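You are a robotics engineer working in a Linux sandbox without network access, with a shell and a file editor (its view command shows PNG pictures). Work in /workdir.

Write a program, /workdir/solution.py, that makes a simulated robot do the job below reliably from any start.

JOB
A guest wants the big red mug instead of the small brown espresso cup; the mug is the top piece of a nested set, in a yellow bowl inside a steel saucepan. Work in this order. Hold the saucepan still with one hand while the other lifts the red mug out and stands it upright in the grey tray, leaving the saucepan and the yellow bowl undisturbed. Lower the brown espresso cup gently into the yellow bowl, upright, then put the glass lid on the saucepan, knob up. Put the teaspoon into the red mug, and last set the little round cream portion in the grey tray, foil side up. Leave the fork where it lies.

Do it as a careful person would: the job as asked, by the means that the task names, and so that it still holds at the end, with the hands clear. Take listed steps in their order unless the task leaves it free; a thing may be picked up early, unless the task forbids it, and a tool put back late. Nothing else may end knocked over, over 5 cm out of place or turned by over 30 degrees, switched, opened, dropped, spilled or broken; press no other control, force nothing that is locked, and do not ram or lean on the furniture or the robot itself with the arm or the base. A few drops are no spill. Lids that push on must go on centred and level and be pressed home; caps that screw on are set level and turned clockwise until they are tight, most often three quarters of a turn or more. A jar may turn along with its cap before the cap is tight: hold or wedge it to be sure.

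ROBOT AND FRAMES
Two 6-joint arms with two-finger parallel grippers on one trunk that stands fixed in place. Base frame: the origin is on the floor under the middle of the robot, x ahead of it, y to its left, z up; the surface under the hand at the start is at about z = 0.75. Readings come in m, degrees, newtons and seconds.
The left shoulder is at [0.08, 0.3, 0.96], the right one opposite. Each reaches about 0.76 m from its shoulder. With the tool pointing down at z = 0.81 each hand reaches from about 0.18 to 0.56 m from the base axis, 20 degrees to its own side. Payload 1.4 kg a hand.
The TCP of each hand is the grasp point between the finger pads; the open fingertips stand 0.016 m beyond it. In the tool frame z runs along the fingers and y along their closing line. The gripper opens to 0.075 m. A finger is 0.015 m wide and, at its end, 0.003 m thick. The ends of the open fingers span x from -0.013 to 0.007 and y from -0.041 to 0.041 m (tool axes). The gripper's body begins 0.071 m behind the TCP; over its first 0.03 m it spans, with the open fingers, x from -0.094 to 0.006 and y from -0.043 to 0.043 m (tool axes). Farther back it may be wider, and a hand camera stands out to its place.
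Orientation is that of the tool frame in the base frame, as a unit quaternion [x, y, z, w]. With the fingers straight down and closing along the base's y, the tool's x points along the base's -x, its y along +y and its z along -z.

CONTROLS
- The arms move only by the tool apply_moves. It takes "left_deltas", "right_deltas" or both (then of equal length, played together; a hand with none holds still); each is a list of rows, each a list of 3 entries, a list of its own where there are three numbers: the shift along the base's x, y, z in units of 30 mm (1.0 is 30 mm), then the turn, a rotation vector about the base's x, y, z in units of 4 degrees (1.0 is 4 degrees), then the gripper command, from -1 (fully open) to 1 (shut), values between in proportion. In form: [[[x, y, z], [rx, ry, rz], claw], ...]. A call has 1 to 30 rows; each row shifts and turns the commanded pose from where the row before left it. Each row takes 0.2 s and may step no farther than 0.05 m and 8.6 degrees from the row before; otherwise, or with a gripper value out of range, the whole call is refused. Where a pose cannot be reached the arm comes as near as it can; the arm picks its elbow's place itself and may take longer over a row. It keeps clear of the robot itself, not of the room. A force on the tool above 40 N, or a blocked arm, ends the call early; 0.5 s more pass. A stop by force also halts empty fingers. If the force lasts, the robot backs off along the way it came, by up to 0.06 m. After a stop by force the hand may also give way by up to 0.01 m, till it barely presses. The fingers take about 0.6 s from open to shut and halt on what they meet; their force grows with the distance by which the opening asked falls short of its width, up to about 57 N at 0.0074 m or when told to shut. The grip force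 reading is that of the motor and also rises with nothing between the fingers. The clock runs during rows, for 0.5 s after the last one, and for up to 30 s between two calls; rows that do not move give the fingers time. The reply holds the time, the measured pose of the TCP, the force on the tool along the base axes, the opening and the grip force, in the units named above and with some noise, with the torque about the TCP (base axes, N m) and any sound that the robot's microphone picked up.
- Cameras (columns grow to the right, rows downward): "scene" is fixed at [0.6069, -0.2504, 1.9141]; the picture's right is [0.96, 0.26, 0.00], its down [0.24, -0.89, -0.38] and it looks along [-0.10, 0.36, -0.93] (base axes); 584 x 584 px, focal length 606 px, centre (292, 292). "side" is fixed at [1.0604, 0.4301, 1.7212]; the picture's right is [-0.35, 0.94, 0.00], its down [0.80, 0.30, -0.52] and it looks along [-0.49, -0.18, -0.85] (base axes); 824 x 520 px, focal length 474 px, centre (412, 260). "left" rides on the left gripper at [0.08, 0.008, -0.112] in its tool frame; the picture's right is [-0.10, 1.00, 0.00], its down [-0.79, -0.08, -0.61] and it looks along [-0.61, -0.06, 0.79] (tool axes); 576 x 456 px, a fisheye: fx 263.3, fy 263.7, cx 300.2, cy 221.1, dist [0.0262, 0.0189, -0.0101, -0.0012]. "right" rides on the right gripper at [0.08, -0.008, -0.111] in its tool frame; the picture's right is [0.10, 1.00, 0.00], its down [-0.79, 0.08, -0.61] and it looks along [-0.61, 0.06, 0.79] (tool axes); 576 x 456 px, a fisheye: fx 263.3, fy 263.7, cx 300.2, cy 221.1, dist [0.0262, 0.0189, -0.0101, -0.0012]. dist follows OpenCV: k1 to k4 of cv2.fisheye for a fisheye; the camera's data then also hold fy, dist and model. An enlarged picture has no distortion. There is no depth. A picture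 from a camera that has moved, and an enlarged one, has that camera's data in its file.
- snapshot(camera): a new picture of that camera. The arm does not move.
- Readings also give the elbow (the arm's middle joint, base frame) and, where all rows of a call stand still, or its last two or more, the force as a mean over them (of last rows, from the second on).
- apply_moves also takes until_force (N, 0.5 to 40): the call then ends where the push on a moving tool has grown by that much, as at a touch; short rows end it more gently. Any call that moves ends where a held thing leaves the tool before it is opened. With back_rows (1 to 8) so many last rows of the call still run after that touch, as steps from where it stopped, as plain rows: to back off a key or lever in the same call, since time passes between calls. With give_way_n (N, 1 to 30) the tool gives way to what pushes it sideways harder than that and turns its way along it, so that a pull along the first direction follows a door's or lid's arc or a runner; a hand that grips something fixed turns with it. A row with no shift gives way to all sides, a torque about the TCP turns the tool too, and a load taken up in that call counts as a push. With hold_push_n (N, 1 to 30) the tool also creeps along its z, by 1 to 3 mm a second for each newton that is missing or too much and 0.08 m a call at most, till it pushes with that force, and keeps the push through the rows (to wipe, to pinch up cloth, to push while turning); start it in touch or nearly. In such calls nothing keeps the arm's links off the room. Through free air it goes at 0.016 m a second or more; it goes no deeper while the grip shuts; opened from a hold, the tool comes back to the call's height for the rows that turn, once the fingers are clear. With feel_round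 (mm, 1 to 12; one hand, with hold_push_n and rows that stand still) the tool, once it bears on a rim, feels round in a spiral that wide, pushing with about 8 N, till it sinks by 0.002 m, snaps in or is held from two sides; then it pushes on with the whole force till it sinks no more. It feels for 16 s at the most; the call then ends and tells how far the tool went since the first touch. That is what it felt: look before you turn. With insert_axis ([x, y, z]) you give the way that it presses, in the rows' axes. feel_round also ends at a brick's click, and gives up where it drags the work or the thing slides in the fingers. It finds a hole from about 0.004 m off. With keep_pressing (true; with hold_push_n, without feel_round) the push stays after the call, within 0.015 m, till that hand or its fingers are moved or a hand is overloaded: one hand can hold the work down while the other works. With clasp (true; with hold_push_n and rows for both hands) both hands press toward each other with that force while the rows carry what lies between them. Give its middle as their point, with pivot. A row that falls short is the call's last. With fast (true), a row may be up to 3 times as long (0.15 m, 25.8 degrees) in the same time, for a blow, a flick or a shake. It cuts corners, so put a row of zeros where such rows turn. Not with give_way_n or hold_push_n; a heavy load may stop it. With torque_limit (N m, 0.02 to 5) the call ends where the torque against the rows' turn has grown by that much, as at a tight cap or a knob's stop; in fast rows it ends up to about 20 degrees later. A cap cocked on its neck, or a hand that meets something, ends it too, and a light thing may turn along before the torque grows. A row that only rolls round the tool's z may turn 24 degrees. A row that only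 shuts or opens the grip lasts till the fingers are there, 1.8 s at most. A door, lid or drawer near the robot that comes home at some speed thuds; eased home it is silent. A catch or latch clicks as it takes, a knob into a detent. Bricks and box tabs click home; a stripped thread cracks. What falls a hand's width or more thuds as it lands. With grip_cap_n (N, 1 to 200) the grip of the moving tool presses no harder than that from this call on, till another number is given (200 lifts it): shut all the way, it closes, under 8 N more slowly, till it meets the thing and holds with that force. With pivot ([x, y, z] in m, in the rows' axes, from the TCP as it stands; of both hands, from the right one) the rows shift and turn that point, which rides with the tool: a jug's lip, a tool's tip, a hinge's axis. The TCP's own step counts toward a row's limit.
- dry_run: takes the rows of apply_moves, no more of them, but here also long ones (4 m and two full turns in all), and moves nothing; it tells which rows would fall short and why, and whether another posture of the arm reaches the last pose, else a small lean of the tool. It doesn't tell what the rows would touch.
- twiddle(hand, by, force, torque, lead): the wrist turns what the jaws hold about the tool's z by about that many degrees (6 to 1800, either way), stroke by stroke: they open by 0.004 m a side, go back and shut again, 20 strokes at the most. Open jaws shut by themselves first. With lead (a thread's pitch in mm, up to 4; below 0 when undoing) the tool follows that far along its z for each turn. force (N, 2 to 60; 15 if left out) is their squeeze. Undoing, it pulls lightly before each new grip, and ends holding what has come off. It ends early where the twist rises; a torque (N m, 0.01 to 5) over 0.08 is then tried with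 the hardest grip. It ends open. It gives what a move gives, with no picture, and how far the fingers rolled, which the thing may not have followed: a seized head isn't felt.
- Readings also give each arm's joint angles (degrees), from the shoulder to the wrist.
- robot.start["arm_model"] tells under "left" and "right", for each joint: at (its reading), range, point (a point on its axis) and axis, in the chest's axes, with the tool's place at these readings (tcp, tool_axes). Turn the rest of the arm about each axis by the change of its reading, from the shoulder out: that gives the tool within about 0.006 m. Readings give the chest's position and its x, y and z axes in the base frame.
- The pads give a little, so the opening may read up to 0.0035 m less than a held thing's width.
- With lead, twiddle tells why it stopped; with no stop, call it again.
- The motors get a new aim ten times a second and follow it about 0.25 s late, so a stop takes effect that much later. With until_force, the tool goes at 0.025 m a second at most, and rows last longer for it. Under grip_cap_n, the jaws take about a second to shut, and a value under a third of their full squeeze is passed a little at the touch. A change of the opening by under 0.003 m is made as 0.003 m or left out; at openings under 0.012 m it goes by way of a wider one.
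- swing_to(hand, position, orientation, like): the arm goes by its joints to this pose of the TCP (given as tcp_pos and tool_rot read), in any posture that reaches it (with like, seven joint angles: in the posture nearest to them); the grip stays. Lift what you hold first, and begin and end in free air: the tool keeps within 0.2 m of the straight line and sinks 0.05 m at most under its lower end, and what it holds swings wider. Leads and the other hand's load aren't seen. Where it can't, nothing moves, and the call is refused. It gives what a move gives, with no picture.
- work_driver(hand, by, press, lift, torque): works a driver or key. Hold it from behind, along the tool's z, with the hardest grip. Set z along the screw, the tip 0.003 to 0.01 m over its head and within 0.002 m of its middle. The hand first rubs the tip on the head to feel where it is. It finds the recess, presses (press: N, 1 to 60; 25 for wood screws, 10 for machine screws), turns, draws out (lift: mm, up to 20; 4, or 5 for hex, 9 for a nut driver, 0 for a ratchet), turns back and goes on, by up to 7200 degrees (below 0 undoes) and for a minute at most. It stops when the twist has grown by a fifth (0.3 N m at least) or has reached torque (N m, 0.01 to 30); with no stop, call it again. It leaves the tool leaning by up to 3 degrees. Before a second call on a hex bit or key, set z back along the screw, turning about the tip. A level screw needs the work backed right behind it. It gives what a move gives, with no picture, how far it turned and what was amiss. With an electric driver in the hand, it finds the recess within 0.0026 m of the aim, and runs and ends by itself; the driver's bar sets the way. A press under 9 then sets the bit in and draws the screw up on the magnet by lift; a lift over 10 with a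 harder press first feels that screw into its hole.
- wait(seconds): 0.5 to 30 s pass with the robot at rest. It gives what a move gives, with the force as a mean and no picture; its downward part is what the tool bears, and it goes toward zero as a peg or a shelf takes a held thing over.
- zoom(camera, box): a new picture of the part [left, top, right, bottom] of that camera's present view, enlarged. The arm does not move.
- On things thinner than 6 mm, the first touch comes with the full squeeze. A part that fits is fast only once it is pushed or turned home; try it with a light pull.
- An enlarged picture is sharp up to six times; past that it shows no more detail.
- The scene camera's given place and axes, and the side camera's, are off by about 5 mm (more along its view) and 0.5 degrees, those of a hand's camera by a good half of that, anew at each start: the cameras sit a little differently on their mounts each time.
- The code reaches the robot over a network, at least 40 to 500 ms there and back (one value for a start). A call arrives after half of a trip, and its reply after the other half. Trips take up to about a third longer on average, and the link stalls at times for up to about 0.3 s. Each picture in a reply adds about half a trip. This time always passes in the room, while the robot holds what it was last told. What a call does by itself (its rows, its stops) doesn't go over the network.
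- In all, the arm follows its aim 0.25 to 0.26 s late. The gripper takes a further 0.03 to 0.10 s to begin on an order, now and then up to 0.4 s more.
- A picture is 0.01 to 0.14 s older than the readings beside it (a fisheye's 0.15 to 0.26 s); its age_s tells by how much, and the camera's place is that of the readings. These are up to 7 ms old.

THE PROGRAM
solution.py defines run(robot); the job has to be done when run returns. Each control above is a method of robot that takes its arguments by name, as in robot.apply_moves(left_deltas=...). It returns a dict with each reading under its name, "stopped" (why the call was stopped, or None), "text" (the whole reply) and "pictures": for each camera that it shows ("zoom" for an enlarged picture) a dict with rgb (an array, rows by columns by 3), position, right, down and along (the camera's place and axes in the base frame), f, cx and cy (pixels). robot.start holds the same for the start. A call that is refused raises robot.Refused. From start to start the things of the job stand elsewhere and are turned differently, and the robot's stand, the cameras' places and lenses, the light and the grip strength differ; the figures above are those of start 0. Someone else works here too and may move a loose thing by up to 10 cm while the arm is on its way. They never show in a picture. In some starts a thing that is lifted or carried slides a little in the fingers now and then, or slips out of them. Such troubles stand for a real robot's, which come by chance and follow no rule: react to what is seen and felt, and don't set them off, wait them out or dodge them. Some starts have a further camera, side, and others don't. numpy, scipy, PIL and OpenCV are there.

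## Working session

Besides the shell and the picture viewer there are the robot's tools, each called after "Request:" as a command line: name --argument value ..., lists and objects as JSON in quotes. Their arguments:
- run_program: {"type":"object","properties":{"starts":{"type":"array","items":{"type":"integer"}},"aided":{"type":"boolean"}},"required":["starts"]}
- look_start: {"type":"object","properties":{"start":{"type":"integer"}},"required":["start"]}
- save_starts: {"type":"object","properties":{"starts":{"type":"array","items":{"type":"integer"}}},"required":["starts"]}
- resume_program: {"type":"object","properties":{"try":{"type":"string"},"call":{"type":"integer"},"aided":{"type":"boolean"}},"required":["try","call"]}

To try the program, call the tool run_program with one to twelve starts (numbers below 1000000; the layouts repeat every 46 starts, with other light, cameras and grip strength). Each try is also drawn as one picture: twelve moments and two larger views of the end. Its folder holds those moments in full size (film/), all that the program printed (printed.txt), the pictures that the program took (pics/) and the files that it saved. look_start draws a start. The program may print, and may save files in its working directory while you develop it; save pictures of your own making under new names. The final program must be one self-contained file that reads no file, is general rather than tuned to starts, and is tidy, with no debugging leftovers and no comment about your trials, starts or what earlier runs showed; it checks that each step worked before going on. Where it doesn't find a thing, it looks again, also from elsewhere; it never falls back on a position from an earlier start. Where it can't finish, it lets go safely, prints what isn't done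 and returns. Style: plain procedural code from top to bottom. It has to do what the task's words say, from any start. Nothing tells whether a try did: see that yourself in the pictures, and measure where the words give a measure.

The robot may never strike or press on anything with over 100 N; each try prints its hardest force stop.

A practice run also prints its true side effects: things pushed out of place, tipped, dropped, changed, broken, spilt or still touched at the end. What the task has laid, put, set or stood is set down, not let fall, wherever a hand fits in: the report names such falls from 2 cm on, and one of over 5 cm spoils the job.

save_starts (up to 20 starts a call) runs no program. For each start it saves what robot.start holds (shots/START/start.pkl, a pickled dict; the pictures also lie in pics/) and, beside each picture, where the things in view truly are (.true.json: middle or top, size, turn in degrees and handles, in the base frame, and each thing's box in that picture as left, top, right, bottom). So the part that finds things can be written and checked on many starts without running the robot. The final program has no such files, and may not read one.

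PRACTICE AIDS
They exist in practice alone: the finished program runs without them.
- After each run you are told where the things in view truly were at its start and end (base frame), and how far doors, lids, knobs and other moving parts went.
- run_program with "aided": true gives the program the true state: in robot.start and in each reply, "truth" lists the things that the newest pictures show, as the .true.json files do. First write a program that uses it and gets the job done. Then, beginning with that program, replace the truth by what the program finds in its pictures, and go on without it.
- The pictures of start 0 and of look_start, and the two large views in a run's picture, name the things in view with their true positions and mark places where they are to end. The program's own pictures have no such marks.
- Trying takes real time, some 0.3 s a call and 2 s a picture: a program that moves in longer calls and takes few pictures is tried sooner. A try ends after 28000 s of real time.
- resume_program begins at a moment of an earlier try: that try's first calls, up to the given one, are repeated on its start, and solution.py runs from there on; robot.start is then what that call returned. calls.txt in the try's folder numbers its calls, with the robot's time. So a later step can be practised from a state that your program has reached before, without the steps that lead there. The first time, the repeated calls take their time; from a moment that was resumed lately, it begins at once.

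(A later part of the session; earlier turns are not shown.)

View /tmp/pick.jpg

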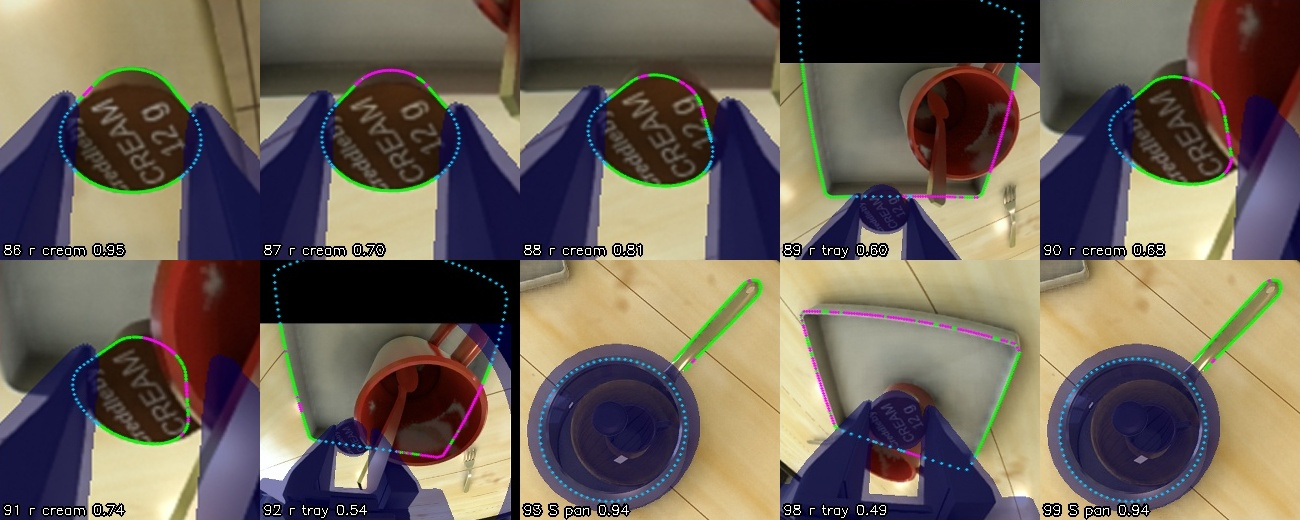

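```bash
cd /workdir/dev; wc -l *.py; cat p1_base.py p2_move.py
```

```text
     6 build.py
    24 data.py
    76 dbg.py
     6 ed.py
    16 env.py
    14 grid.py
    74 gt.py
    72 kin.py
    67 lib.py
     2 logs.py
     9 mont.py
    67 mot0.py
   156 p1_base.py
   137 p2_move.py
   214 p3_see.py
   322 p3b_find.py
   202 p4_plan.py
    98 p5_grips.py
   305 p6_job.py
     6 pick.py
    40 show.py
    15 tab.py
    28 x_collect.py
    37 x_dry.py
    15 x_lift.py
    28 x_peer.py
    38 x_spoon.py
  2074 total
"""Swap the red mug for the espresso cup in the nested set, then serve spoon and cream.

The fixed cameras find the things; each hand's own camera then guides the last centimetres.
Poses are 4 x 4 matrices in the base frame, lengths are in metres.
"""
import cv2
import numpy as np
from scipy.spatial.transform import Rotation

TABLE = 0.75
OPEN = 0.075
SIDE = {'left': 1, 'right': -1}

NOW = {}       # the newest readings
HAND = {}      # what is known of each hand: its aim, its errors, what it holds
THING = {}     # pose of each thing that has been found
ROBOT = None


class Trouble(Exception):
    """A step went wrong and has to be begun again."""


# ---------------------------------------------------------------- geometry

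def shift(x=0., y=0., z=0.):
    x, y, z = np.broadcast_arrays(x, y, z)
    T = np.tile(np.eye(4), x.shape + (1, 1))
    T[..., :3, 3] = np.stack([x, y, z], -1)
    return T


def turn(vector):
    vector = np.asarray(vector, float)
    T = np.tile(np.eye(4), vector.shape[:-1] + (1, 1))
    T[..., :3, :3] = Rotation.from_rotvec(vector.reshape(-1, 3)).as_matrix().reshape(vector.shape + (3,))
    return T


def pose_of(position, quaternion):
    return shift(*position) @ turn(Rotation.from_quat(quaternion).as_rotvec())


def spin(axis, degrees):
    return turn(np.multiply.outer(np.radians(degrees), np.eye(3)['xyz'.index(axis)]))


def nudge(T, by):
    """T shifted by the first three numbers and turned about its own origin by the last three."""
    by = np.asarray(by, float)
    moved = turn(by[..., 3:]) @ T
    moved[..., :3, 3] = T[..., :3, 3] + by[..., :3]
    return moved


def gap(A, B):
    """The six numbers that nudge A to B."""
    R = B[..., :3, :3] @ np.swapaxes(A[..., :3, :3], -1, -2)
    vector = Rotation.from_matrix(R.reshape(-1, 3, 3)).as_rotvec().reshape(R.shape[:-1])
    return np.concatenate([B[..., :3, 3] - A[..., :3, 3], vector], -1)


def apply(T, points):
    return points @ np.swapaxes(T[..., :3, :3], -1, -2) + T[..., None, :3, 3]


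def length(v):
    return np.linalg.norm(v, axis=-1)


def apart(A, B):
    """The distance between two poses as seen from above."""
    return length(A[..., :2, 3] - B[..., :2, 3])


def tilt(T):
    return np.degrees(np.arccos(np.clip(T[..., 2, 2], -1, 1)))


def heading(T):
    return np.degrees(np.arctan2(T[..., 1, 0], T[..., 0, 0]))


def levelled(T):
    axis = np.cross(T[..., :3, 2], [0, 0, 1])
    axis = axis * (np.radians(tilt(T)) / (length(axis) + 1e-12))[..., None]
    return nudge(T, np.concatenate([0 * axis, axis], -1))


def combos(*values):
    return [v.ravel() for v in np.meshgrid(*values, indexing='ij')]


def ring(radius, z, count=72):
    a = np.arange(count) * 2 * np.pi / count
    return np.c_[radius * np.cos(a), radius * np.sin(a), np.full(count, z)]


def pointing(towards, pitch):
    """Tool axes with the fingers swung from straight down by pitch toward a compass direction."""
    return spin('z', towards) @ spin('y', 180 - np.asarray(pitch, float))


# ---------------------------------------------------------------- arm model
# Joints: bearing, shoulder, elbow, wrist pitch, wrist yaw, roll.

SHOULDER_OUT, UPPER_ARM, FOREARM, WRIST = .02, .264, .2522, .074
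WRIST_TO_TCP = np.array([.044, 0, .1664])
LOWEST = np.radians([-140, -88, 6, -74.2, -88, -118])
HIGHEST = np.radians([140, 118, 161, 101.8, 88, 118])


def arm_base(hand):
    return np.array([.06, .3 * SIDE[hand], .96])


def swung(hand, degrees):
    """A turn about the arm's first joint."""
    return shift(*arm_base(hand)) @ spin('z', degrees) @ shift(*-arm_base(hand))


def arm_points(hand, q):
    """Shoulder, elbow, wrist joint and wrist centre."""
    lean = np.cumsum(q[..., 1:4], -1)
    links = np.array([UPPER_ARM, FOREARM, WRIST])
    zero = 0 * lean[..., :1]
    out = SHOULDER_OUT + np.cumsum(np.concatenate([zero, links * np.sin(lean)], -1), -1)
    up = np.cumsum(np.concatenate([zero, links * np.cos(lean)], -1), -1)
    return arm_base(hand) + np.stack([out * np.cos(q[..., :1]), out * np.sin(q[..., :1]), up], -1)


def forward(hand, q):
    d = np.degrees(q)
    T = spin('z', d[..., 0]) @ spin('y', d[..., 1:4].sum(-1)) @ spin('x', d[..., 4]) @ spin('z', d[..., 5])
    T[..., :3, 3] = arm_points(hand, q)[..., 3, :] + T[..., :3, :3] @ WRIST_TO_TCP
    return T


def inverse(hand, T):
    """Joint angles for tool poses, and how far (radians) they are from the nearest limit."""
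    R = T[..., :3, :3]
    centre = T[..., :3, 3] - R @ WRIST_TO_TCP - arm_base(hand)
    bearing = np.arctan2(centre[..., 1], centre[..., 0])
    c, s = np.cos(bearing)[..., None], np.sin(bearing)[..., None]
    ahead, across = c * R[..., 0, :] + s * R[..., 1, :], c * R[..., 1, :] - s * R[..., 0, :]
    lean = np.arctan2(ahead[..., 2], R[..., 2, 2]) % (2 * np.pi)
    out = length(centre[..., :2]) - SHOULDER_OUT - WRIST * np.sin(lean)
    up = centre[..., 2] - WRIST * np.cos(lean)
    cosine = (out ** 2 + up ** 2 - UPPER_ARM ** 2 - FOREARM ** 2) / (2 * UPPER_ARM * FOREARM)
    elbow = np.arccos(np.clip(cosine, -1, np.cos(LOWEST[2])))
    shoulder = np.arctan2(out, up) - np.arctan2(FOREARM * np.sin(elbow), UPPER_ARM + FOREARM * np.cos(elbow))
    q = np.stack([bearing, shoulder, elbow, lean - shoulder - elbow, -np.arcsin(np.clip(across[..., 2], -1, 1)),
                  np.arctan2(across[..., 0], across[..., 1])], -1)
    spare = np.minimum(q - LOWEST, HIGHEST - q)
    spare[..., 2] = np.minimum(HIGHEST[2] - elbow, 1.2 * (np.cos(LOWEST[2]) - cosine))
    return q, spare.min(-1)


# ---------------------------------------------------------------- moving
# The joints are soft and stick, so the aim leads each joint by its friction and by the sag of the load.

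SOFTNESS = np.array([0, 1 / 80, 1 / 65, 1 / 15, 0, 0])    # radians per N m
PLAY = .17    # degrees by which the first joint trails its motor


def call(control, **arguments):
    reply = getattr(ROBOT, control)(**arguments)
    NOW.update(reply)
    dbg_call(control, arguments, reply)  # DBG
    return reply


def motor_pose(hand):
    return pose_of(NOW[hand + '_tcp_pos'], NOW[hand + '_tool_rot'])


def reading(hand):
    return swung(hand, -PLAY * HAND[hand]['way'][0]) @ motor_pose(hand)


def corrected(hand, T):
    """A tool pose as read, corrected by what the hand's camera has shown."""
    return shift(*HAND[hand]['offset']) @ T @ HAND[hand]['twist']


def tool(hand):
    return corrected(hand, reading(hand))


def as_read(hand, T):
    return shift(*-HAND[hand]['offset']) @ T @ HAND[hand]['twist'].T


def opening(hand):
    return NOW[hand + '_gripper_width']


def wake(hand):
    HAND[hand] = dict(aim=motor_pose(hand), bias=np.zeros(6), way=np.zeros(6), claw=-1., load=0.,
                      offset=np.zeros(3), twist=np.eye(4), mount=np.eye(4), gauged=.5, holds=None, grip=None)


def sag(hand, q, load):
    """How far each joint gives under a load (N) at the tool."""
    out = length(arm_points(hand, q)[..., :2] - arm_base(hand)[:2])
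    lever = np.zeros_like(q)
    lever[..., 1:4] = length(forward(hand, q)[..., None, :2, 3] - arm_base(hand)[:2]) - out[..., :3]
    return SOFTNESS * lever * np.asarray(load)[..., None]


def lead(hand, q, way, load):
    """How far each joint's aim must lie beyond the angle that it is to reach."""
    reach = length(forward(hand, q)[..., :2, 3] - arm_base(hand)[:2])
    friction = np.radians([.17 + PLAY, .2, .25, .17, .25, .22]) + np.multiply.outer(reach, np.radians([0, .8, 0, 0, 0, 0]))
    return friction * way - sag(hand, q, load)


def drive(hand, path, free=True, load=None, **options):
    """Play a path, one pose a row. In free air the error that is left goes into the next aim."""
    h = HAND[hand]
    wanted = as_read(hand, path)
    q = np.clip(inverse(hand, wanted)[0], LOWEST, HIGHEST)
    last = inverse(hand, reading(hand))[0]
    ways = []
    for k in range(len(q)):
        ahead = q[min(k + 1, len(q) - 1)] - last
        moving = np.abs(ahead) > 8e-4
        h['way'] = np.where(moving, np.sign(ahead), h['way'])
        last = np.where(moving, q[k], last)
        ways.append(h['way'])
    loads = np.linspace(h['load'], h['load'] if load is None else load, len(q) + 1)[1:]
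    h['load'] = loads[-1]
    biased = np.clip(inverse(hand, nudge(wanted, h['bias']))[0], LOWEST, HIGHEST)
    rows = []
    for aim in forward(hand, np.clip(biased + lead(hand, q, np.array(ways), loads), LOWEST, HIGHEST)):
        step = gap(h['aim'], aim)
        parts = int(max(length(step[:3]) / .048, length(step[3:]) / .145)) + 1
        rows += [[(step[:3] / parts / .03).tolist(), (np.degrees(step[3:]) / parts / 4).tolist(), h['claw']]] * parts
        h['aim'] = aim
    for first in range(0, len(rows), 30):
        reply = call('apply_moves', **{hand + '_deltas': rows[first:first + 30]}, **options)
        if reply['stopped'] or any('out of reach' in key for key in reply):
            h.update(aim=motor_pose(hand), bias=np.zeros(6))
            if reply['stopped']:
                h['way'] = np.zeros(6)
                raise Trouble(reply['stopped'])
            h['aim'] = forward(hand, inverse(hand, reading(hand))[0] + lead(hand, q[-1], h['way'], h['load']))
            return
    miss = gap(reading(hand), forward(hand, q[-1]))
    dbg_drive(hand, len(rows), miss, free)  # DBG
    if free:
        h['bias'] = np.clip(h['bias'] + miss, [-.03] * 3 + [-.08] * 3, [.03] * 3 + [.08] * 3)


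def eased(distance, angle, step):
    """Fractions of a move, row by row, that begin and end slowly."""
    rows = int(np.ceil(1.4 * max(distance / step, angle / (4 * step)))) + 1
    return .5 - .5 * np.cos(np.pi * np.arange(1, rows + 1) / rows)


def line(start, end, step):
    whole = gap(start, end)
    return nudge(start, np.outer(eased(length(whole[:3]), length(whole[3:]), step), whole))


def settle(hand, target, within):
    """Make up what is left of a move. If that doesn't help, the hand is touching something and stops pushing."""
    bias, miss = HAND[hand]['bias'], gap(tool(hand), target)
    for _ in range(3):
        if length(miss[:3]) < within and length(miss[3:]) < 15 * within:
            return
        drive(hand, line(tool(hand), target, .006))
        before, miss = miss[:3], gap(tool(hand), target)
        if length(miss[:3]) > .005 and miss[:3] @ before > .7 * before @ before:
            break
    if length(miss[:3]) > within:
        HAND[hand]['bias'] = bias
    if length(miss[:3]) > max(.012, within):
        raise Trouble('the %s hand does not get where it is sent' % hand)


def glide(hand, target, step=.012, within=.002):
    """Go straight to a pose through free air."""
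    drive(hand, line(tool(hand), target, step))
    settle(hand, target, within)


def set_jaws(hand, width, force=200):
    h = HAND[hand]
    h['claw'] = float(np.clip(1 - 2 * width / OPEN, -1, 1))
    if call('apply_moves', **{hand + '_deltas': [[[0, 0, 0], [0, 0, 0], h['claw']]]}, grip_cap_n=force)['stopped']:
        h.update(aim=motor_pose(hand), bias=np.zeros(6), way=np.zeros(6))
    dbg('jaws', hand, width, opening(hand), NOW[hand + '_grasp_force'])  # DBG
```

```bash
cd /workdir/dev; cat p3_see.py p3b_find.py
```

```text
# ---------------------------------------------------------------- fitting outlines to pictures
# Each thing's frame has its origin on its underside and its x along its handle (the spoon's: toward its bowl).
# A shape is a list of parts. A part is a set of points, whose outline in the picture is an edge of a given tone.

TONES = {'dark': (-.33, -.33, -.33), 'red': (1, -1.2, 0), 'grey': (-.8, 0, 1), 'yellow': (.4, .6, -1.3), 'any': None}


def part(points, tone, solid=True, keep=lambda p, eye: p[:, 0] < 9):
    return np.array(points, float), tone, solid, keep


def mirrored(half):
    return np.r_[half, np.array(half)[::-1] * [1, -1, 1]]


def rings(*profile):
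    return np.concatenate([ring(radius, z) for radius, z in profile])


def facing(points, eye):
    """1 for points of a round thing on the eye's side, -1 on the far side; more the higher the eye is."""
    return points[:, :2] @ eye[:2] / length(points[:, :2]) / length(eye[:2]) + 1.5 * eye[2] / length(eye)


def rectangle(x, y, z):
    return mirrored([(x, y - .006, z), (x - .006, y, z), (.006 - x, y, z), (-x, y - .006, z)])


FINGER = np.array([(-.04, .0375, -.034), (-.022, .0375, -.004), (-.008, .0375, .0095), (.004, .0375, .012),
                   (.004, .0405, .0158), (.004, .042, .011), (.004, .0437, .004), (.004, .0455, -.005),
                   (.004, .048, -.013), (.004, .051, -.021), (.004, .056, -.032), (.004, .0595, -.042),
                   (.004, .063, -.056)])
PAN_HANDLE = mirrored([(.1, .0085, .078), (.15, .01, .083), (.2, .0113, .087), (.248, .012, .092), (.257, .008, .093),
                       (.261, .002, .093)])
SPOON_HANDLE = mirrored([(.023, .003, .007), (.003, .004, .009), (-.025, .0056, .007), (-.0595, .0075, .003),
                         (-.0645, .0035, .002)])
MUG_MOUTH = part(ring(.0358, .095), 'any', keep=lambda p, eye: p[:, 2] < eye[2] - .02)
SHAPES = {
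    'fingers': [part(FINGER * [1, side, 1], 'dark', False, lambda p, eye: (p[:, 0] > .003) | (np.abs(p[:, 0] + .022) < .008))
                for side in (1, -1)],
    'pan': [part(ring(.0885, .0915), 'any'), part(PAN_HANDLE, 'any', False, lambda p, eye: p[:, 0] > .115)],
    'bowl': [part(ring(.069, .059), 'yellow')],
    'mug': [part(rings((.0396, .094), (.0396, .001)), 'red'), MUG_MOUTH],
    'nested mug': [part(rings((.0396, .094), (.0396, .04)), 'red', keep=lambda p, eye: p[:, 2] > .06), MUG_MOUTH],
    'cup': [part(ring(.029, .06), 'dark'), part(ring(.032, .0595), 'any')],
    'lid': [part(rings((.0803, 0), (.088, .0095), (.09, .0115)), 'any',
                 keep=lambda p, eye: ((p[:, 2] < 1e-4) | (p[:, 2] > .009)) & (facing(p, eye) > -.4)),
            part(ring(.0817, .014), 'any', keep=lambda p, eye: facing(p, eye) > .2),
            part(rings((.012, .058), (.0185, .0565), (.0203, .054), (.019, .051), (.011, .044)), 'dark',
                 keep=lambda p, eye: p[:, 2] > .048)],
    'cream': [part(rings((.0208, .019), (.0145, .001)), 'any')],
    'spoon': [part(SPOON_HANDLE, 'any', False, lambda p, eye: p[:, 0] < .018),
              *2 * [part(ring(1, .008) * [.0205, .0135, 1] + [.044, 0, 0], 'any')]],    # the bowl tells it from a fork
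    'tray': [part(rectangle(.102, .1125, .028), 'grey')],
}


def as_view(picture):
    """A picture with its camera's pose and lens."""
    T = shift(*picture['position'])
    T[:3, :3] = Rotation.from_matrix(np.c_[picture['right'], picture['down'], picture['along']]).as_matrix()
    rgb = np.asarray(picture['rgb'], np.float32)
    return dict(T=T, rgb=rgb, focal=np.array([picture['f'], picture.get('fy', picture['f'])]),
                centre=np.array([picture['cx'], picture['cy']]) - .5, seen=np.ones(rgb.shape[:2], np.uint8),
                dist=picture['dist'] if picture.get('model') == 'fisheye' else None)


def project(view, points):
    local = (points - view['T'][:3, 3]) @ view['T'][:3, :3]
    if view['dist'] is None:
        return view['centre'] + view['focal'] * local[..., :2] / np.maximum(local[..., 2:], 1e-3)
    off = np.hypot(local[..., :1], local[..., 1:2]) + 1e-9
    angle = np.arctan2(off, local[..., 2:])
    bent = angle * np.polyval([*view['dist'][::-1], 1], np.minimum(angle * angle, 1.6))
    return view['centre'] + view['focal'] * local[..., :2] * (bent / off)


def sample(image, pixels):
    pixels = np.clip(pixels, -9, 9999).astype(np.float32)
    return cv2.remap(image, pixels[..., 0], pixels[..., 1], cv2.INTER_LINEAR)


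def outline(points, eye):
    """The points that bound a convex solid as seen from eye, in order."""
    ahead = points.mean(0) - eye
    flat = (points - eye) @ np.linalg.svd(ahead[None])[2][1:].T / ((points - eye) @ ahead)[:, None]
    return points[cv2.convexHull(flat.astype(np.float32), returnPoints=False)[:, 0]]


def spaced(corners, spacing):
    loop = np.r_[corners, corners[:1]]
    run = np.r_[0, np.cumsum(length(np.diff(loop, axis=0)))]
    return np.stack([np.interp(np.arange(0, run[-1], spacing), run, axis) for axis in loop.T], -1)


def hide(view, T, points):
    """Mark what a convex solid covers in the picture."""
    edge = spaced(outline(apply(T, points), view['T'][:3, 3]), .005)
    edge = [np.clip(project(view, edge), -3000, 3000).astype(np.int32)]
    cv2.fillPoly(view['seen'], edge, 0)
    cv2.polylines(view['seen'], edge, True, 0, 7)


def trace(view, name, T, count):
    """Points spread over the shape's outline, with their outward normals in the picture and their tones."""
    eye = apply(np.linalg.inv(T), view['T'][None, :3, 3])[0]
    found = []
    for corners, tone, solid, keep in SHAPES[name]:
        points = spaced(outline(corners, eye) if solid else corners, .0005)
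        pixels = project(view, apply(T, points))
        along = np.roll(pixels, -1, 0) - np.roll(pixels, 1, 0)
        normals = along[:, ::-1] * [1, -1] / (length(along)[:, None] + 1e-9)
        normals *= np.sign(((pixels - pixels.mean(0)) * normals).sum())
        shown = np.where(sample(view['seen'], pixels[None])[0], 1, .3)
        found.append((points, normals, np.full(len(points), tone), length(along) * keep(points, eye) * shown))
    points, normals, tones, extent = (np.concatenate(column) for column in zip(*found))
    chosen = np.searchsorted(np.cumsum(extent), (np.arange(count) + .5) / count * extent.sum())
    return points[chosen], normals[chosen], tones[chosen]


def contrast(step, tone):
    """How much a change of colour, from outside to inside, looks like an edge of this tone."""
    if TONES[tone] is not None:
        return np.maximum(step @ np.float32(TONES[tone]), 0)
    mean = step.mean(-1, keepdims=True)
    return np.sqrt(mean[..., 0] ** 2 + 2 * ((step - mean) ** 2).sum(-1))


def compass(normals):
    return np.round(np.arctan2(normals[:, 1], normals[:, 0]) * 8 / np.pi).astype(int) % 16


def edge_maps(view, tones, directions):
    """For each tone and each of 16 outward directions, how clear an edge there is at each pixel."""
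    smooth = cv2.GaussianBlur(view['rgb'], (0, 0), 1.)
    level = smooth.mean(-1, keepdims=True) + 25
    dx, dy = (cv2.Sobel(smooth, -1, *order) / (-3 * level) for order in ((1, 0), (0, 1)))
    maps = {}
    for tone, k in set(zip(tones, directions)):
        c, s = float(np.cos(k * np.pi / 8)), float(np.sin(k * np.pi / 8))
        clear = np.maximum(contrast(c * dx + s * dy, tone) - contrast(s * dx - c * dy, 'any'), 0)
        maps[tone, k] = clear / (clear + .08)
    return maps


def sensitivity(view, T, points, normals, sigma):
    """Pixels that each outline point moves outward for one sigma of each of the pose's six numbers."""
    moved = project(view, apply(nudge(T, np.diag(sigma) * .01), points)) - project(view, apply(T, points))
    return (moved * normals).sum(-1).T * 100


def search(view, name, guess, sigma):
    """The likeliest offsets (in sigmas) from the guess, found by trying many and improving the best."""
    points, normals, tones = trace(view, name, guess, 80)
    directions = compass(normals)
    maps = edge_maps(view, tones, directions)
    J = sensitivity(view, guess, points, normals, sigma)
    chance = np.random.default_rng(0)
    crowd = np.r_[np.zeros((1, 6)), chance.normal(size=(9000, 6))][:, None]
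    for blur, stride in ((4, 5), (3, 3), (2, 2), (1, 1.2), (1, 0)):
        pixels = project(view, apply(nudge(guess, crowd.reshape(-1, 6) * sigma), points))
        seen = sample(view['seen'], pixels)
        score = 0
        for (tone, k), clear in maps.items():
            these = (tones == tone) & (directions == k)
            spread = cv2.blur(cv2.dilate(clear, np.ones((2 * blur - 1,) * 2)), (2 * blur - 1,) * 2)
            score = score + (sample(spread, pixels[:, these]) * seen[:, these]).sum(1)
        score = (score + .25 * (1 - seen).sum(1)) / len(points)
        score = score.reshape(crowd.shape[:2]) - .006 * (crowd ** 2).sum(-1)
        best = crowd[np.arange(len(crowd)), score.argmax(1)][np.argsort(-score.max(1))[:40]]
        scatter = np.linalg.inv(J.T @ J / len(J) / (stride / 2 + 1e-6) ** 2 + 4 * np.eye(6))
        crowd = best[:, None] + np.r_[np.zeros((1, 6)), chance.normal(size=(50, 6)) @ np.linalg.cholesky(scatter).T]
    return best


def refine(view, name, guess, sigma, offset):
    """Draw the outline onto the nearest edges. Returns the pose and the share of the outline that lies on one."""
    smooth = cv2.GaussianBlur(view['rgb'], (0, 0), .8)
    across = np.arange(-6, 6.01, .5)
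    for reach in (3, 3, 2, 2, 1.5, 1.5, 1.5):
        T = nudge(guess, offset * sigma)
        points, normals, tones = trace(view, name, T, 200)
        pixels = project(view, apply(T, points))[:, None] + normals[:, None] * across[:, None]
        seen = sample(view['seen'], pixels)[:, 6:-6].min(1) > 0
        colours = sample(smooth, pixels)
        steps = (colours[:, :-4] - colours[:, 4:]) / (colours.mean((1, 2), keepdims=True) + 25)
        strength = np.zeros(steps.shape[:2])
        for tone in set(tones):
            strength[tones == tone] = contrast(steps[tones == tone], tone)
        before, here, after = strength[:, :-2], strength[:, 1:-1], strength[:, 2:]
        peaks = (here >= before) & (here > after)
        places = across[3:-3] + .25 * peaks * (before - after) / np.minimum(before - 2 * here + after, -1e-9)
        choice = np.arange(len(points)), (peaks * here * np.exp(-.5 * (places / reach) ** 2)).argmax(1)
        miss, clear = places[choice], (peaks * here)[choice]
        weight = seen * clear / (clear + .05) / (1 + (2 * miss / reach) ** 2) * 80 / len(points)
        J = sensitivity(view, T, points, normals, sigma)
        offset = offset + np.linalg.solve(J.T * weight @ J + np.eye(6), J.T * weight @ miss - offset)
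    beside = normals[:, None, ::-1] * [1, -1]
    on_edge = pixels[:, 12:13] + normals[:, None] * miss[:, None, None]
    crossed = contrast((sample(smooth, on_edge + beside) - sample(smooth, on_edge - beside))[:, 0], 'any')
    clear = clear - crossed / (colours.mean((1, 2)) + 25)
    good = seen * np.clip(clear / .06, 0, 1) * np.clip(2 - np.abs(miss), 0, 1)
    dbg_fit(view, name, pixels[:, 12], seen, good, miss)  # DBG
    return nudge(guess, offset * sigma), good.sum() / max(seen.sum(), .3 * len(seen))


def fit(view, name, guess, across, height, lean, yaw):
    """The pose of a shape near a guess that may be off by these amounts (m, m, degrees, degrees), and its quality."""
    sigma = np.r_[across, across, height, np.radians([lean, lean, yaw])]
    if name == 'mug' and apart(guess, THING['pan']) < .06 and guess[2, 3] < TABLE + .06:
        name = 'nested mug'
    return refine(view, name, guess, sigma, search(view, name, guess, sigma)[0])


# ---------------------------------------------------------------- looking with a hand's camera

BULK = {
    'mug': rings((.04, 0), (.04, .095)), 'cup': rings((.024, 0), (.032, .03), (.032, .06)),
    'lid': rings((.081, 0), (.091, .012), (.06, .024)), 'cream': rings((.015, 0), (.021, .019)),
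    'pan': rings((.085, 0), (.089, .092)),
    'spoon': mirrored([(-.065, .008, .002), (.065, .014, .008)]),
}
HAS_YAW = ('pan', 'spoon', 'tray')


def hide_hand(view, T, width):
    """Mark what the fingers and the gripper's body cover."""
    for side in (1, -1):
        finger = [(.004, 0, .016), (.004, .003, .016), (-.008, 0, .014), (-.09, 0, -.066), (.004, 0, -.07),
                  (.004, .026, -.05), (.004, .028, -.07)]
        hide(view, T, (np.array(finger) + [0, width / 2, 0]) * [1, side, 1])
    hide(view, T, np.c_[tuple(combos([-.09, .008], [-.06, .06], [-.062, -.1]))])
    hide(view, T, np.c_[tuple(combos([-.07, -.012], [-.035, .035], [-.1, -.2]))])


def hide_held(view, hand, T):
    """Mark what the thing in a hand at the pose T covers."""
    name = HAND[hand]['holds']
    if name == 'lid':    # only its band: the glass is clear
        solids = apply(spin('z', np.arange(0, 360, 20)), mirrored([(.075, .014, 0), (.09, .016, .012), (.077, .014, .015)]))
    else:
        solids = [points for points, *_ in SHAPES[name]] if name == 'spoon' else [BULK[name]] if name else []
    for points in solids:
        hide(view, T @ np.linalg.inv(HAND[hand]['grip']), points)


def hand_view(hand, picture, but=None):
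    """A hand camera's picture, placed by the corrected tool pose, with the hand and what it holds masked."""
    view, h = as_view(picture), HAND[hand]
    view['T'] = tool(hand) @ h['mount'] @ np.linalg.inv(motor_pose(hand)) @ view['T']
    if view['dist'] is not None:
        view['seen'] = cv2.circle(0 * view['seen'], tuple(int(c) for c in view['centre']), 282, 1, -1)
    hide_hand(view, tool(hand), opening(hand))
    if h['holds'] != but:
        hide_held(view, hand, tool(hand))
    return view


def carried(hand):
    return tool(hand) @ np.linalg.inv(HAND[hand]['grip'])


def gauge_mount(hand, picture):
    """Find how the camera really sits, from the outline of the open fingers."""
    found, quality = fit(as_view(picture), 'fingers', motor_pose(hand), .003, .003, .3, .3)
    dbg('mount', hand, np.round(gap(motor_pose(hand), found)[:3] * 1e3, 1), quality)  # DBG
    if quality > HAND[hand]['gauged']:
        HAND[hand].update(mount=np.linalg.inv(found) @ motor_pose(hand), gauged=quality)


def glance(camera):
    return call('snapshot', camera=camera)['pictures'][camera]


def locate(hand, picture, name, doubt, height_known=False):
    """Correct the hand's pose, which may be off by doubt (m), from a thing that it sees. Returns the correction."""
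    height, lean = (.0002, .3) if height_known else (.75 * doubt, 200 * doubt + .4)
    found, quality = fit(hand_view(hand, picture), name, THING[name], doubt, height, lean,
                         (250 * doubt + 1) * (name in HAS_YAW))
    before = tool(hand)
    dbg_look(hand, name, picture, THING[name], found, quality, doubt)  # DBG
    if quality < (.5 if doubt > .01 else .3):
        raise Trouble('the %s hand does not see the %s where it was' % (hand, name))
    if quality < .5:    # partly covered from so near
        return 0.
    really = THING[name] @ np.linalg.inv(found) @ before
    if length(gap(reading(hand), really)[:3]) > .055 or length(gap(reading(hand), really)[3:]) > .25:
        raise Trouble('the %s is not where it was' % name)
    HAND[hand]['offset'] = really[:3, 3] - reading(hand)[:3, 3]
    HAND[hand]['twist'] = np.linalg.inv(shift(*HAND[hand]['offset']) @ reading(hand)) @ really
    return length(gap(THING[name], found)[:3])


def in_sight(hand, tools, name):
    """The share of a thing's outline that the hand's camera sees past the fingers and their load at these poses."""
    start = ROBOT.start
    view = as_view(start['pictures'][hand])
    first = pose_of(start[hand + '_tcp_pos'], start[hand + '_tool_rot'])
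    view['seen'] = cv2.circle(0 * view['seen'], tuple(int(c) for c in view['centre']), 260, 1, -1)
    view['seen'][:20] = 0
    hide_hand(view, first, opening(hand))
    hide_held(view, hand, first)
    points = apply(first @ np.linalg.inv(tools) @ THING[name], SHAPES[name][0][0])
    return sample(view['seen'], project(view, points.reshape(-1, *points.shape[-2:]))).mean(-1)


def check_hold(hand, picture):
    """Find how the held thing sits in the fingers: as before, or else after a slide."""
    name, guess = HAND[hand]['holds'], carried(hand)
    view, best = hand_view(hand, picture, name), .5
    for doubt in (.0035, .01):
        found, quality = fit(view, name, guess, doubt, doubt, 1000 * doubt, 1000 * doubt * (name in HAS_YAW))
        dbg_look(hand, name, picture, guess, found, quality, -doubt)  # DBG
        if quality > best:
            HAND[hand]['grip'] = np.linalg.inv(found) @ tool(hand)
        if quality > .7:
            return
        best = max(quality + .05, .6)


# ---------------------------------------------------------------- finding things

TOPS = {'pan': .09, 'mug': .095, 'tray': .028, 'lid': .012, 'cup': .06, 'cream': .019, 'spoon': .005}
SPAN = {'pan': .55, 'tray': .4}    # width of an enlarged view, for the larger things
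NESTED = {'mug': .028, 'cup': .017, 'lid': .087}    # height over the table when in or on the pan
LEANS = {'mug': 11, 'cup': 4, 'lid': 2}    # degrees by which it may lean there
EMPTY = {}    # how the mug looks before the spoon goes in
RISE = {}    # how much higher each fixed camera is than given
HANDLES = {'mug': ([.048, .056, .064, .07, .073], [.078, .077, .074, .067, .055], .007),    # radii, heights, half width
           'cup': ([.038, .044, .05, .053, .054], [.049, .048, .045, .04, .033], .003)}


def fixed_cameras():
    return [camera for camera in ('scene', 'side') if camera in ROBOT.start['pictures']]


def fixed_view(camera, picture):
    """A fixed camera's picture with the arms masked."""
    view = as_view(picture)
    view['T'][2, 3] += RISE.get(camera, 0.)
    for hand in SIDE:
        hide_hand(view, tool(hand), opening(hand))
        joints = arm_points(hand, inverse(hand, tool(hand))[0])
        for k in range(3):
            hide(view, np.eye(4), (joints[k:k + 2, None] + ring(.045, 0, 8)).reshape(-1, 3))
    return view


def zoom_on(camera, centre, size):
    """An enlarged view of a fixed camera, size (m) wide."""
    whole = as_view(ROBOT.start['pictures'][camera])
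    half = whole['focal'][0] * size / 2 / length(centre - whole['T'][:3, 3])
    corner = np.clip(project(whole, centre) - half, 0, np.array(whole['rgb'].shape[1::-1]) - 2 * half)
    box = [int(edge) for edge in np.r_[corner, corner + 2 * half]]
    return fixed_view(camera, call('zoom', camera=camera, box=box)['pictures']['zoom'])


def on_level(view, T, z, top):
    """The pose slid along the line of sight to its top (m above its origin) until its origin is at the height z."""
    ray = apply(T, np.array([[0, 0, top]]))[0] - view['T'][:3, 3]
    return shift(*ray * (z - T[2, 3]) / ray[2]) @ T


def from_above(hand, doubt):
    """Correct the hand's place from where the scene camera sees what it holds."""
    name, guess = HAND[hand]['holds'], carried(hand)
    view = zoom_on('scene', guess[:3, 3], .3)
    found, quality = fit(view, name, guess, doubt, .01, 1.5, 0)
    found = on_level(view, found, guess[2, 3], TOPS[name])
    dbg_look(hand, name, None, guess, found, quality, doubt)  # DBG
    if quality > .5:
        HAND[hand]['offset'] += gap(guess, found)[:3]
    return quality > .5


def in_pan(name):
    return name in THING and 'pan' in THING and apart(THING[name], THING['pan']) < .05


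def in_tray(T, inset=0.):
    return (np.abs((np.linalg.inv(THING['tray']) @ T)[:2, 3]) < np.array([.098, .108]) - inset).all()


def level(name, T):
    """The height of a thing's underside when it stands at this place."""
    if name in NESTED and apart(T, THING['pan']) < .05:
        return TABLE + NESTED[name]
    return TABLE + .003 * (name != 'tray' and 'tray' in THING and in_tray(T))


def plan_view(view, z, step):
    """The picture laid flat on the level z, as a camera high above would see it."""
    x, y = np.meshgrid(np.arange(.1, 1., step), np.arange(.8, -.6, -step))
    pixels = project(view, np.stack([x, y, 0 * x + z], -1))
    rows, columns = np.nonzero(sample(view['seen'], pixels))
    used = np.s_[rows.min():rows.max() + 1, columns.min():columns.max() + 1]
    return dict(rgb=sample(view['rgb'], pixels[used]), seen=sample(view['seen'], pixels[used]), x=x[used], y=y[used],
                T=shift(1e-5, 0, 100) @ spin('x', 180), focal=np.full(2, 100 / step), centre=np.zeros(2), dist=None)


def spot(view, name, step):
    """The poses at which most of a thing's outline lies on edges of a picture, the likeliest first."""
    for other in set(BULK) & set(THING) - {name, 'pan' if name == 'mug' else ''}:
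        if name not in ('pan', 'tray'):
            hide(view, THING[other], BULK[other])
    plan = plan_view(view, TABLE + TOPS[name], step)
    (height, width), border = plan['x'].shape, int(.27 / step)
    tones = {tone for _, tone, _, _ in SHAPES[name]}
    maps = edge_maps(plan, *combos(list(tones), range(16)))
    maps = {key: np.pad(clear * plan['seen'], border) for key, clear in maps.items()}
    best, yaws = np.zeros((2, height, width), np.float32)
    for yaw in np.arange(0, 360, 3) if name in HAS_YAW else [0]:
        points, normals, tones = trace(plan, name, spin('z', yaw), 60)
        pixels = np.round(project(plan, apply(spin('z', yaw), points))).astype(int) + border
        score = sum(maps[tone, k][v:v + height, u:u + width] for (u, v), tone, k in zip(pixels, tones, compass(normals)))
        yaws[score > best] = yaw
        best = np.maximum(best, score)
    poses = []
    for _ in range(3):
        k = np.unravel_index(best.argmax(), best.shape)
        poses.append(shift(plan['x'][k], plan['y'][k], TABLE) @ spin('z', yaws[k]))
        dbg_spot(best[k] / 60)  # DBG
        best[np.hypot(plan['x'] - plan['x'][k], plan['y'] - plan['y'][k]) < .04] = 0
    return [on_level(view, T, level(name, T), TOPS[name]) for T in poses]


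def handle_yaw(view, name, T):
    """The turn at which a strip that leaves the wall differs most from what lies beside it."""
    radii, heights, half = HANDLES[name]
    k, across = combos(range(5), [-half - .014, -half / 3, 0, half / 3, half + .014])
    yaws = np.arange(0, 360, 3)
    pixels = project(view, apply(T @ spin('z', yaws), np.c_[np.take(radii, k), across, np.take(heights, k)]))
    colours = np.log(sample(view['rgb'], pixels) + 20).reshape(len(yaws), 5, 5, 3)
    steps = colours[:, :, 1:4].mean(2, keepdims=True) - colours[:, :, ::4]
    return yaws[contrast(steps, SHAPES[name][0][1]).mean((1, 2)).argmax()]


def examine(camera, name, guess):
    """A thing's pose from a close look at the place where it should be, or None if it isn't there."""
    if camera in SIDE:
        view = hand_view(camera, glance(camera))
    else:
        view = zoom_on(camera, guess[:3, 3] + [0, 0, TOPS[name]], SPAN.get(name, .26))
    nested = name in NESTED and apart(guess, THING['pan']) < .06
    for other in set(BULK) & set(THING):
        if TOPS[other] > TOPS[name] and not nested:
            hide(view, THING[other], BULK[other])
    if name == 'pan' and in_pan('lid'):
        hide(view, THING['lid'], BULK['lid'] * [1.1, 1.1, 1])
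    height, lean = .004 if camera in RISE else .015, LEANS[name] if nested else 3 if camera in SIDE else .5
    start = THING['pan'] @ shift(z=NESTED[name]) if nested and name == 'mug' else levelled(guess)
    fits = [fit(view, name, start @ spin('z', yaw), .008, height, lean, 4 * (name in HAS_YAW))
            for yaw in ((0, 90) if name == 'tray' else (0,))]
    found, quality = max(fits, key=lambda both: both[1])
    dbg_look(camera.upper(), name, None, guess, on_level(view, found, level(name, found), TOPS[name]), quality, .008)  # DBG
    if quality < (.5 if name in ('pan', 'mug', 'lid') else .65) + .22 * (camera in SIDE):
        return None
    if name == 'pan' and camera not in (*RISE, *SIDE):    # its size in the picture tells how far off the camera is
        RISE[camera] = TABLE - found[2, 3]
        return examine(camera, name, shift(z=RISE[camera]) @ found)
    found = on_level(view, found if nested else levelled(found), level(name, found), TOPS[name])
    if name in HANDLES:
        found = found @ spin('z', handle_yaw(view, name, found))
    return found


def guesses(name):
    """Which camera to use and where to look: where the thing was, then all over, and last from the hands."""
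    for camera in fixed_cameras():
        if name in THING:
            yield camera, THING[name]
        if name != 'spoon':    # too thin for the whole picture
            for guess in spot(fixed_view(camera, glance(camera)), name, .002):
                yield camera, guess
        for x, y in zip(*combos([.33, .66], [.45, .12, -.25])):
            for guess in spot(zoom_on(camera, np.array([x, y, TABLE]), .5), name, .001)[:2]:
                yield camera, guess
    for hand in [hand for hand in SIDE if not HAND[hand]['holds']]:
        for swing, out, pitch in ((15, .27, 0), (15, .42, 20), (-30, .42, 20), (-30, .27, 0)):
            place = shift(*arm_base(hand) + [out, 0, 0]) @ pointing(0, pitch)
            travel(hand, swung(hand, swing * SIDE[hand]) @ place, within=.03)
            for guess in spot(hand_view(hand, glance(hand)), name, .0015):
                yield hand, guess
        park(hand)


def find(name):
    for camera, guess in guesses(name):
        found = examine(camera, name, guess)
        if found is not None:
            THING[name] = found
            if camera in SIDE:
                park(camera)
            return
    raise Trouble('the %s is nowhere to be seen' % name)


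def bowl_lean():
    """The level part of the bowl's axis: on its narrow foot the bowl leans against the pan's wall."""
    foot = THING['pan'] @ shift(z=.005)
    for camera in fixed_cameras():
        found, quality = fit(zoom_on(camera, foot[:3, 3] + [0, 0, .06], .26), 'bowl', foot, .001, .001, 10, 0)
        dbg_look(camera, 'bowl', None, foot, found, quality, .014)  # DBG
        if quality > .3:
            return found[:3, 2] * [1, 1, 0]
    raise Trouble('the bowl is not to be seen in the pan')


def mug_mouth():
    """What the scene camera sees within the mug's rim, a millimetre to the pixel."""
    rim = THING['mug'][:3, 3] + [0, 0, TOPS['mug']]
    view = zoom_on('scene', rim, .26)
    x, y = np.meshgrid(*2 * [np.arange(-.033, .0335, .001)])
    colours = sample(cv2.GaussianBlur(view['rgb'], (0, 0), 1.5), project(view, rim + np.stack([x, y, 0 * x], -1)))
    return np.log(colours + 20) * (np.hypot(x, y) < .033)[..., None]


def hidden(name):
    """Whether an arm or the lid keeps the scene camera from seeing a thing where it was."""
    if name not in THING:
        return False
    view = fixed_view('scene', ROBOT.start['pictures']['scene'])
    top = project(view, apply(THING[name], SHAPES[name][0][0]))
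    covered = name == 'cup' and in_pan('cup') and in_pan('lid')
    return covered or sample(view['seen'], top[None]).mean() < .6


def spoon_in_mug():
    """Whether the spoon was let go on end, and a good part of the mug's mouth looks different since."""
    if not {'spoon', 'mug'} <= set(THING) or tilt(THING['spoon']) < 40:
        return False
    changed = (length(mug_mouth() - EMPTY['mouth']) > .15).mean()
    dbg('mouth', '%.2f' % changed)  # DBG
    return changed > .11
```

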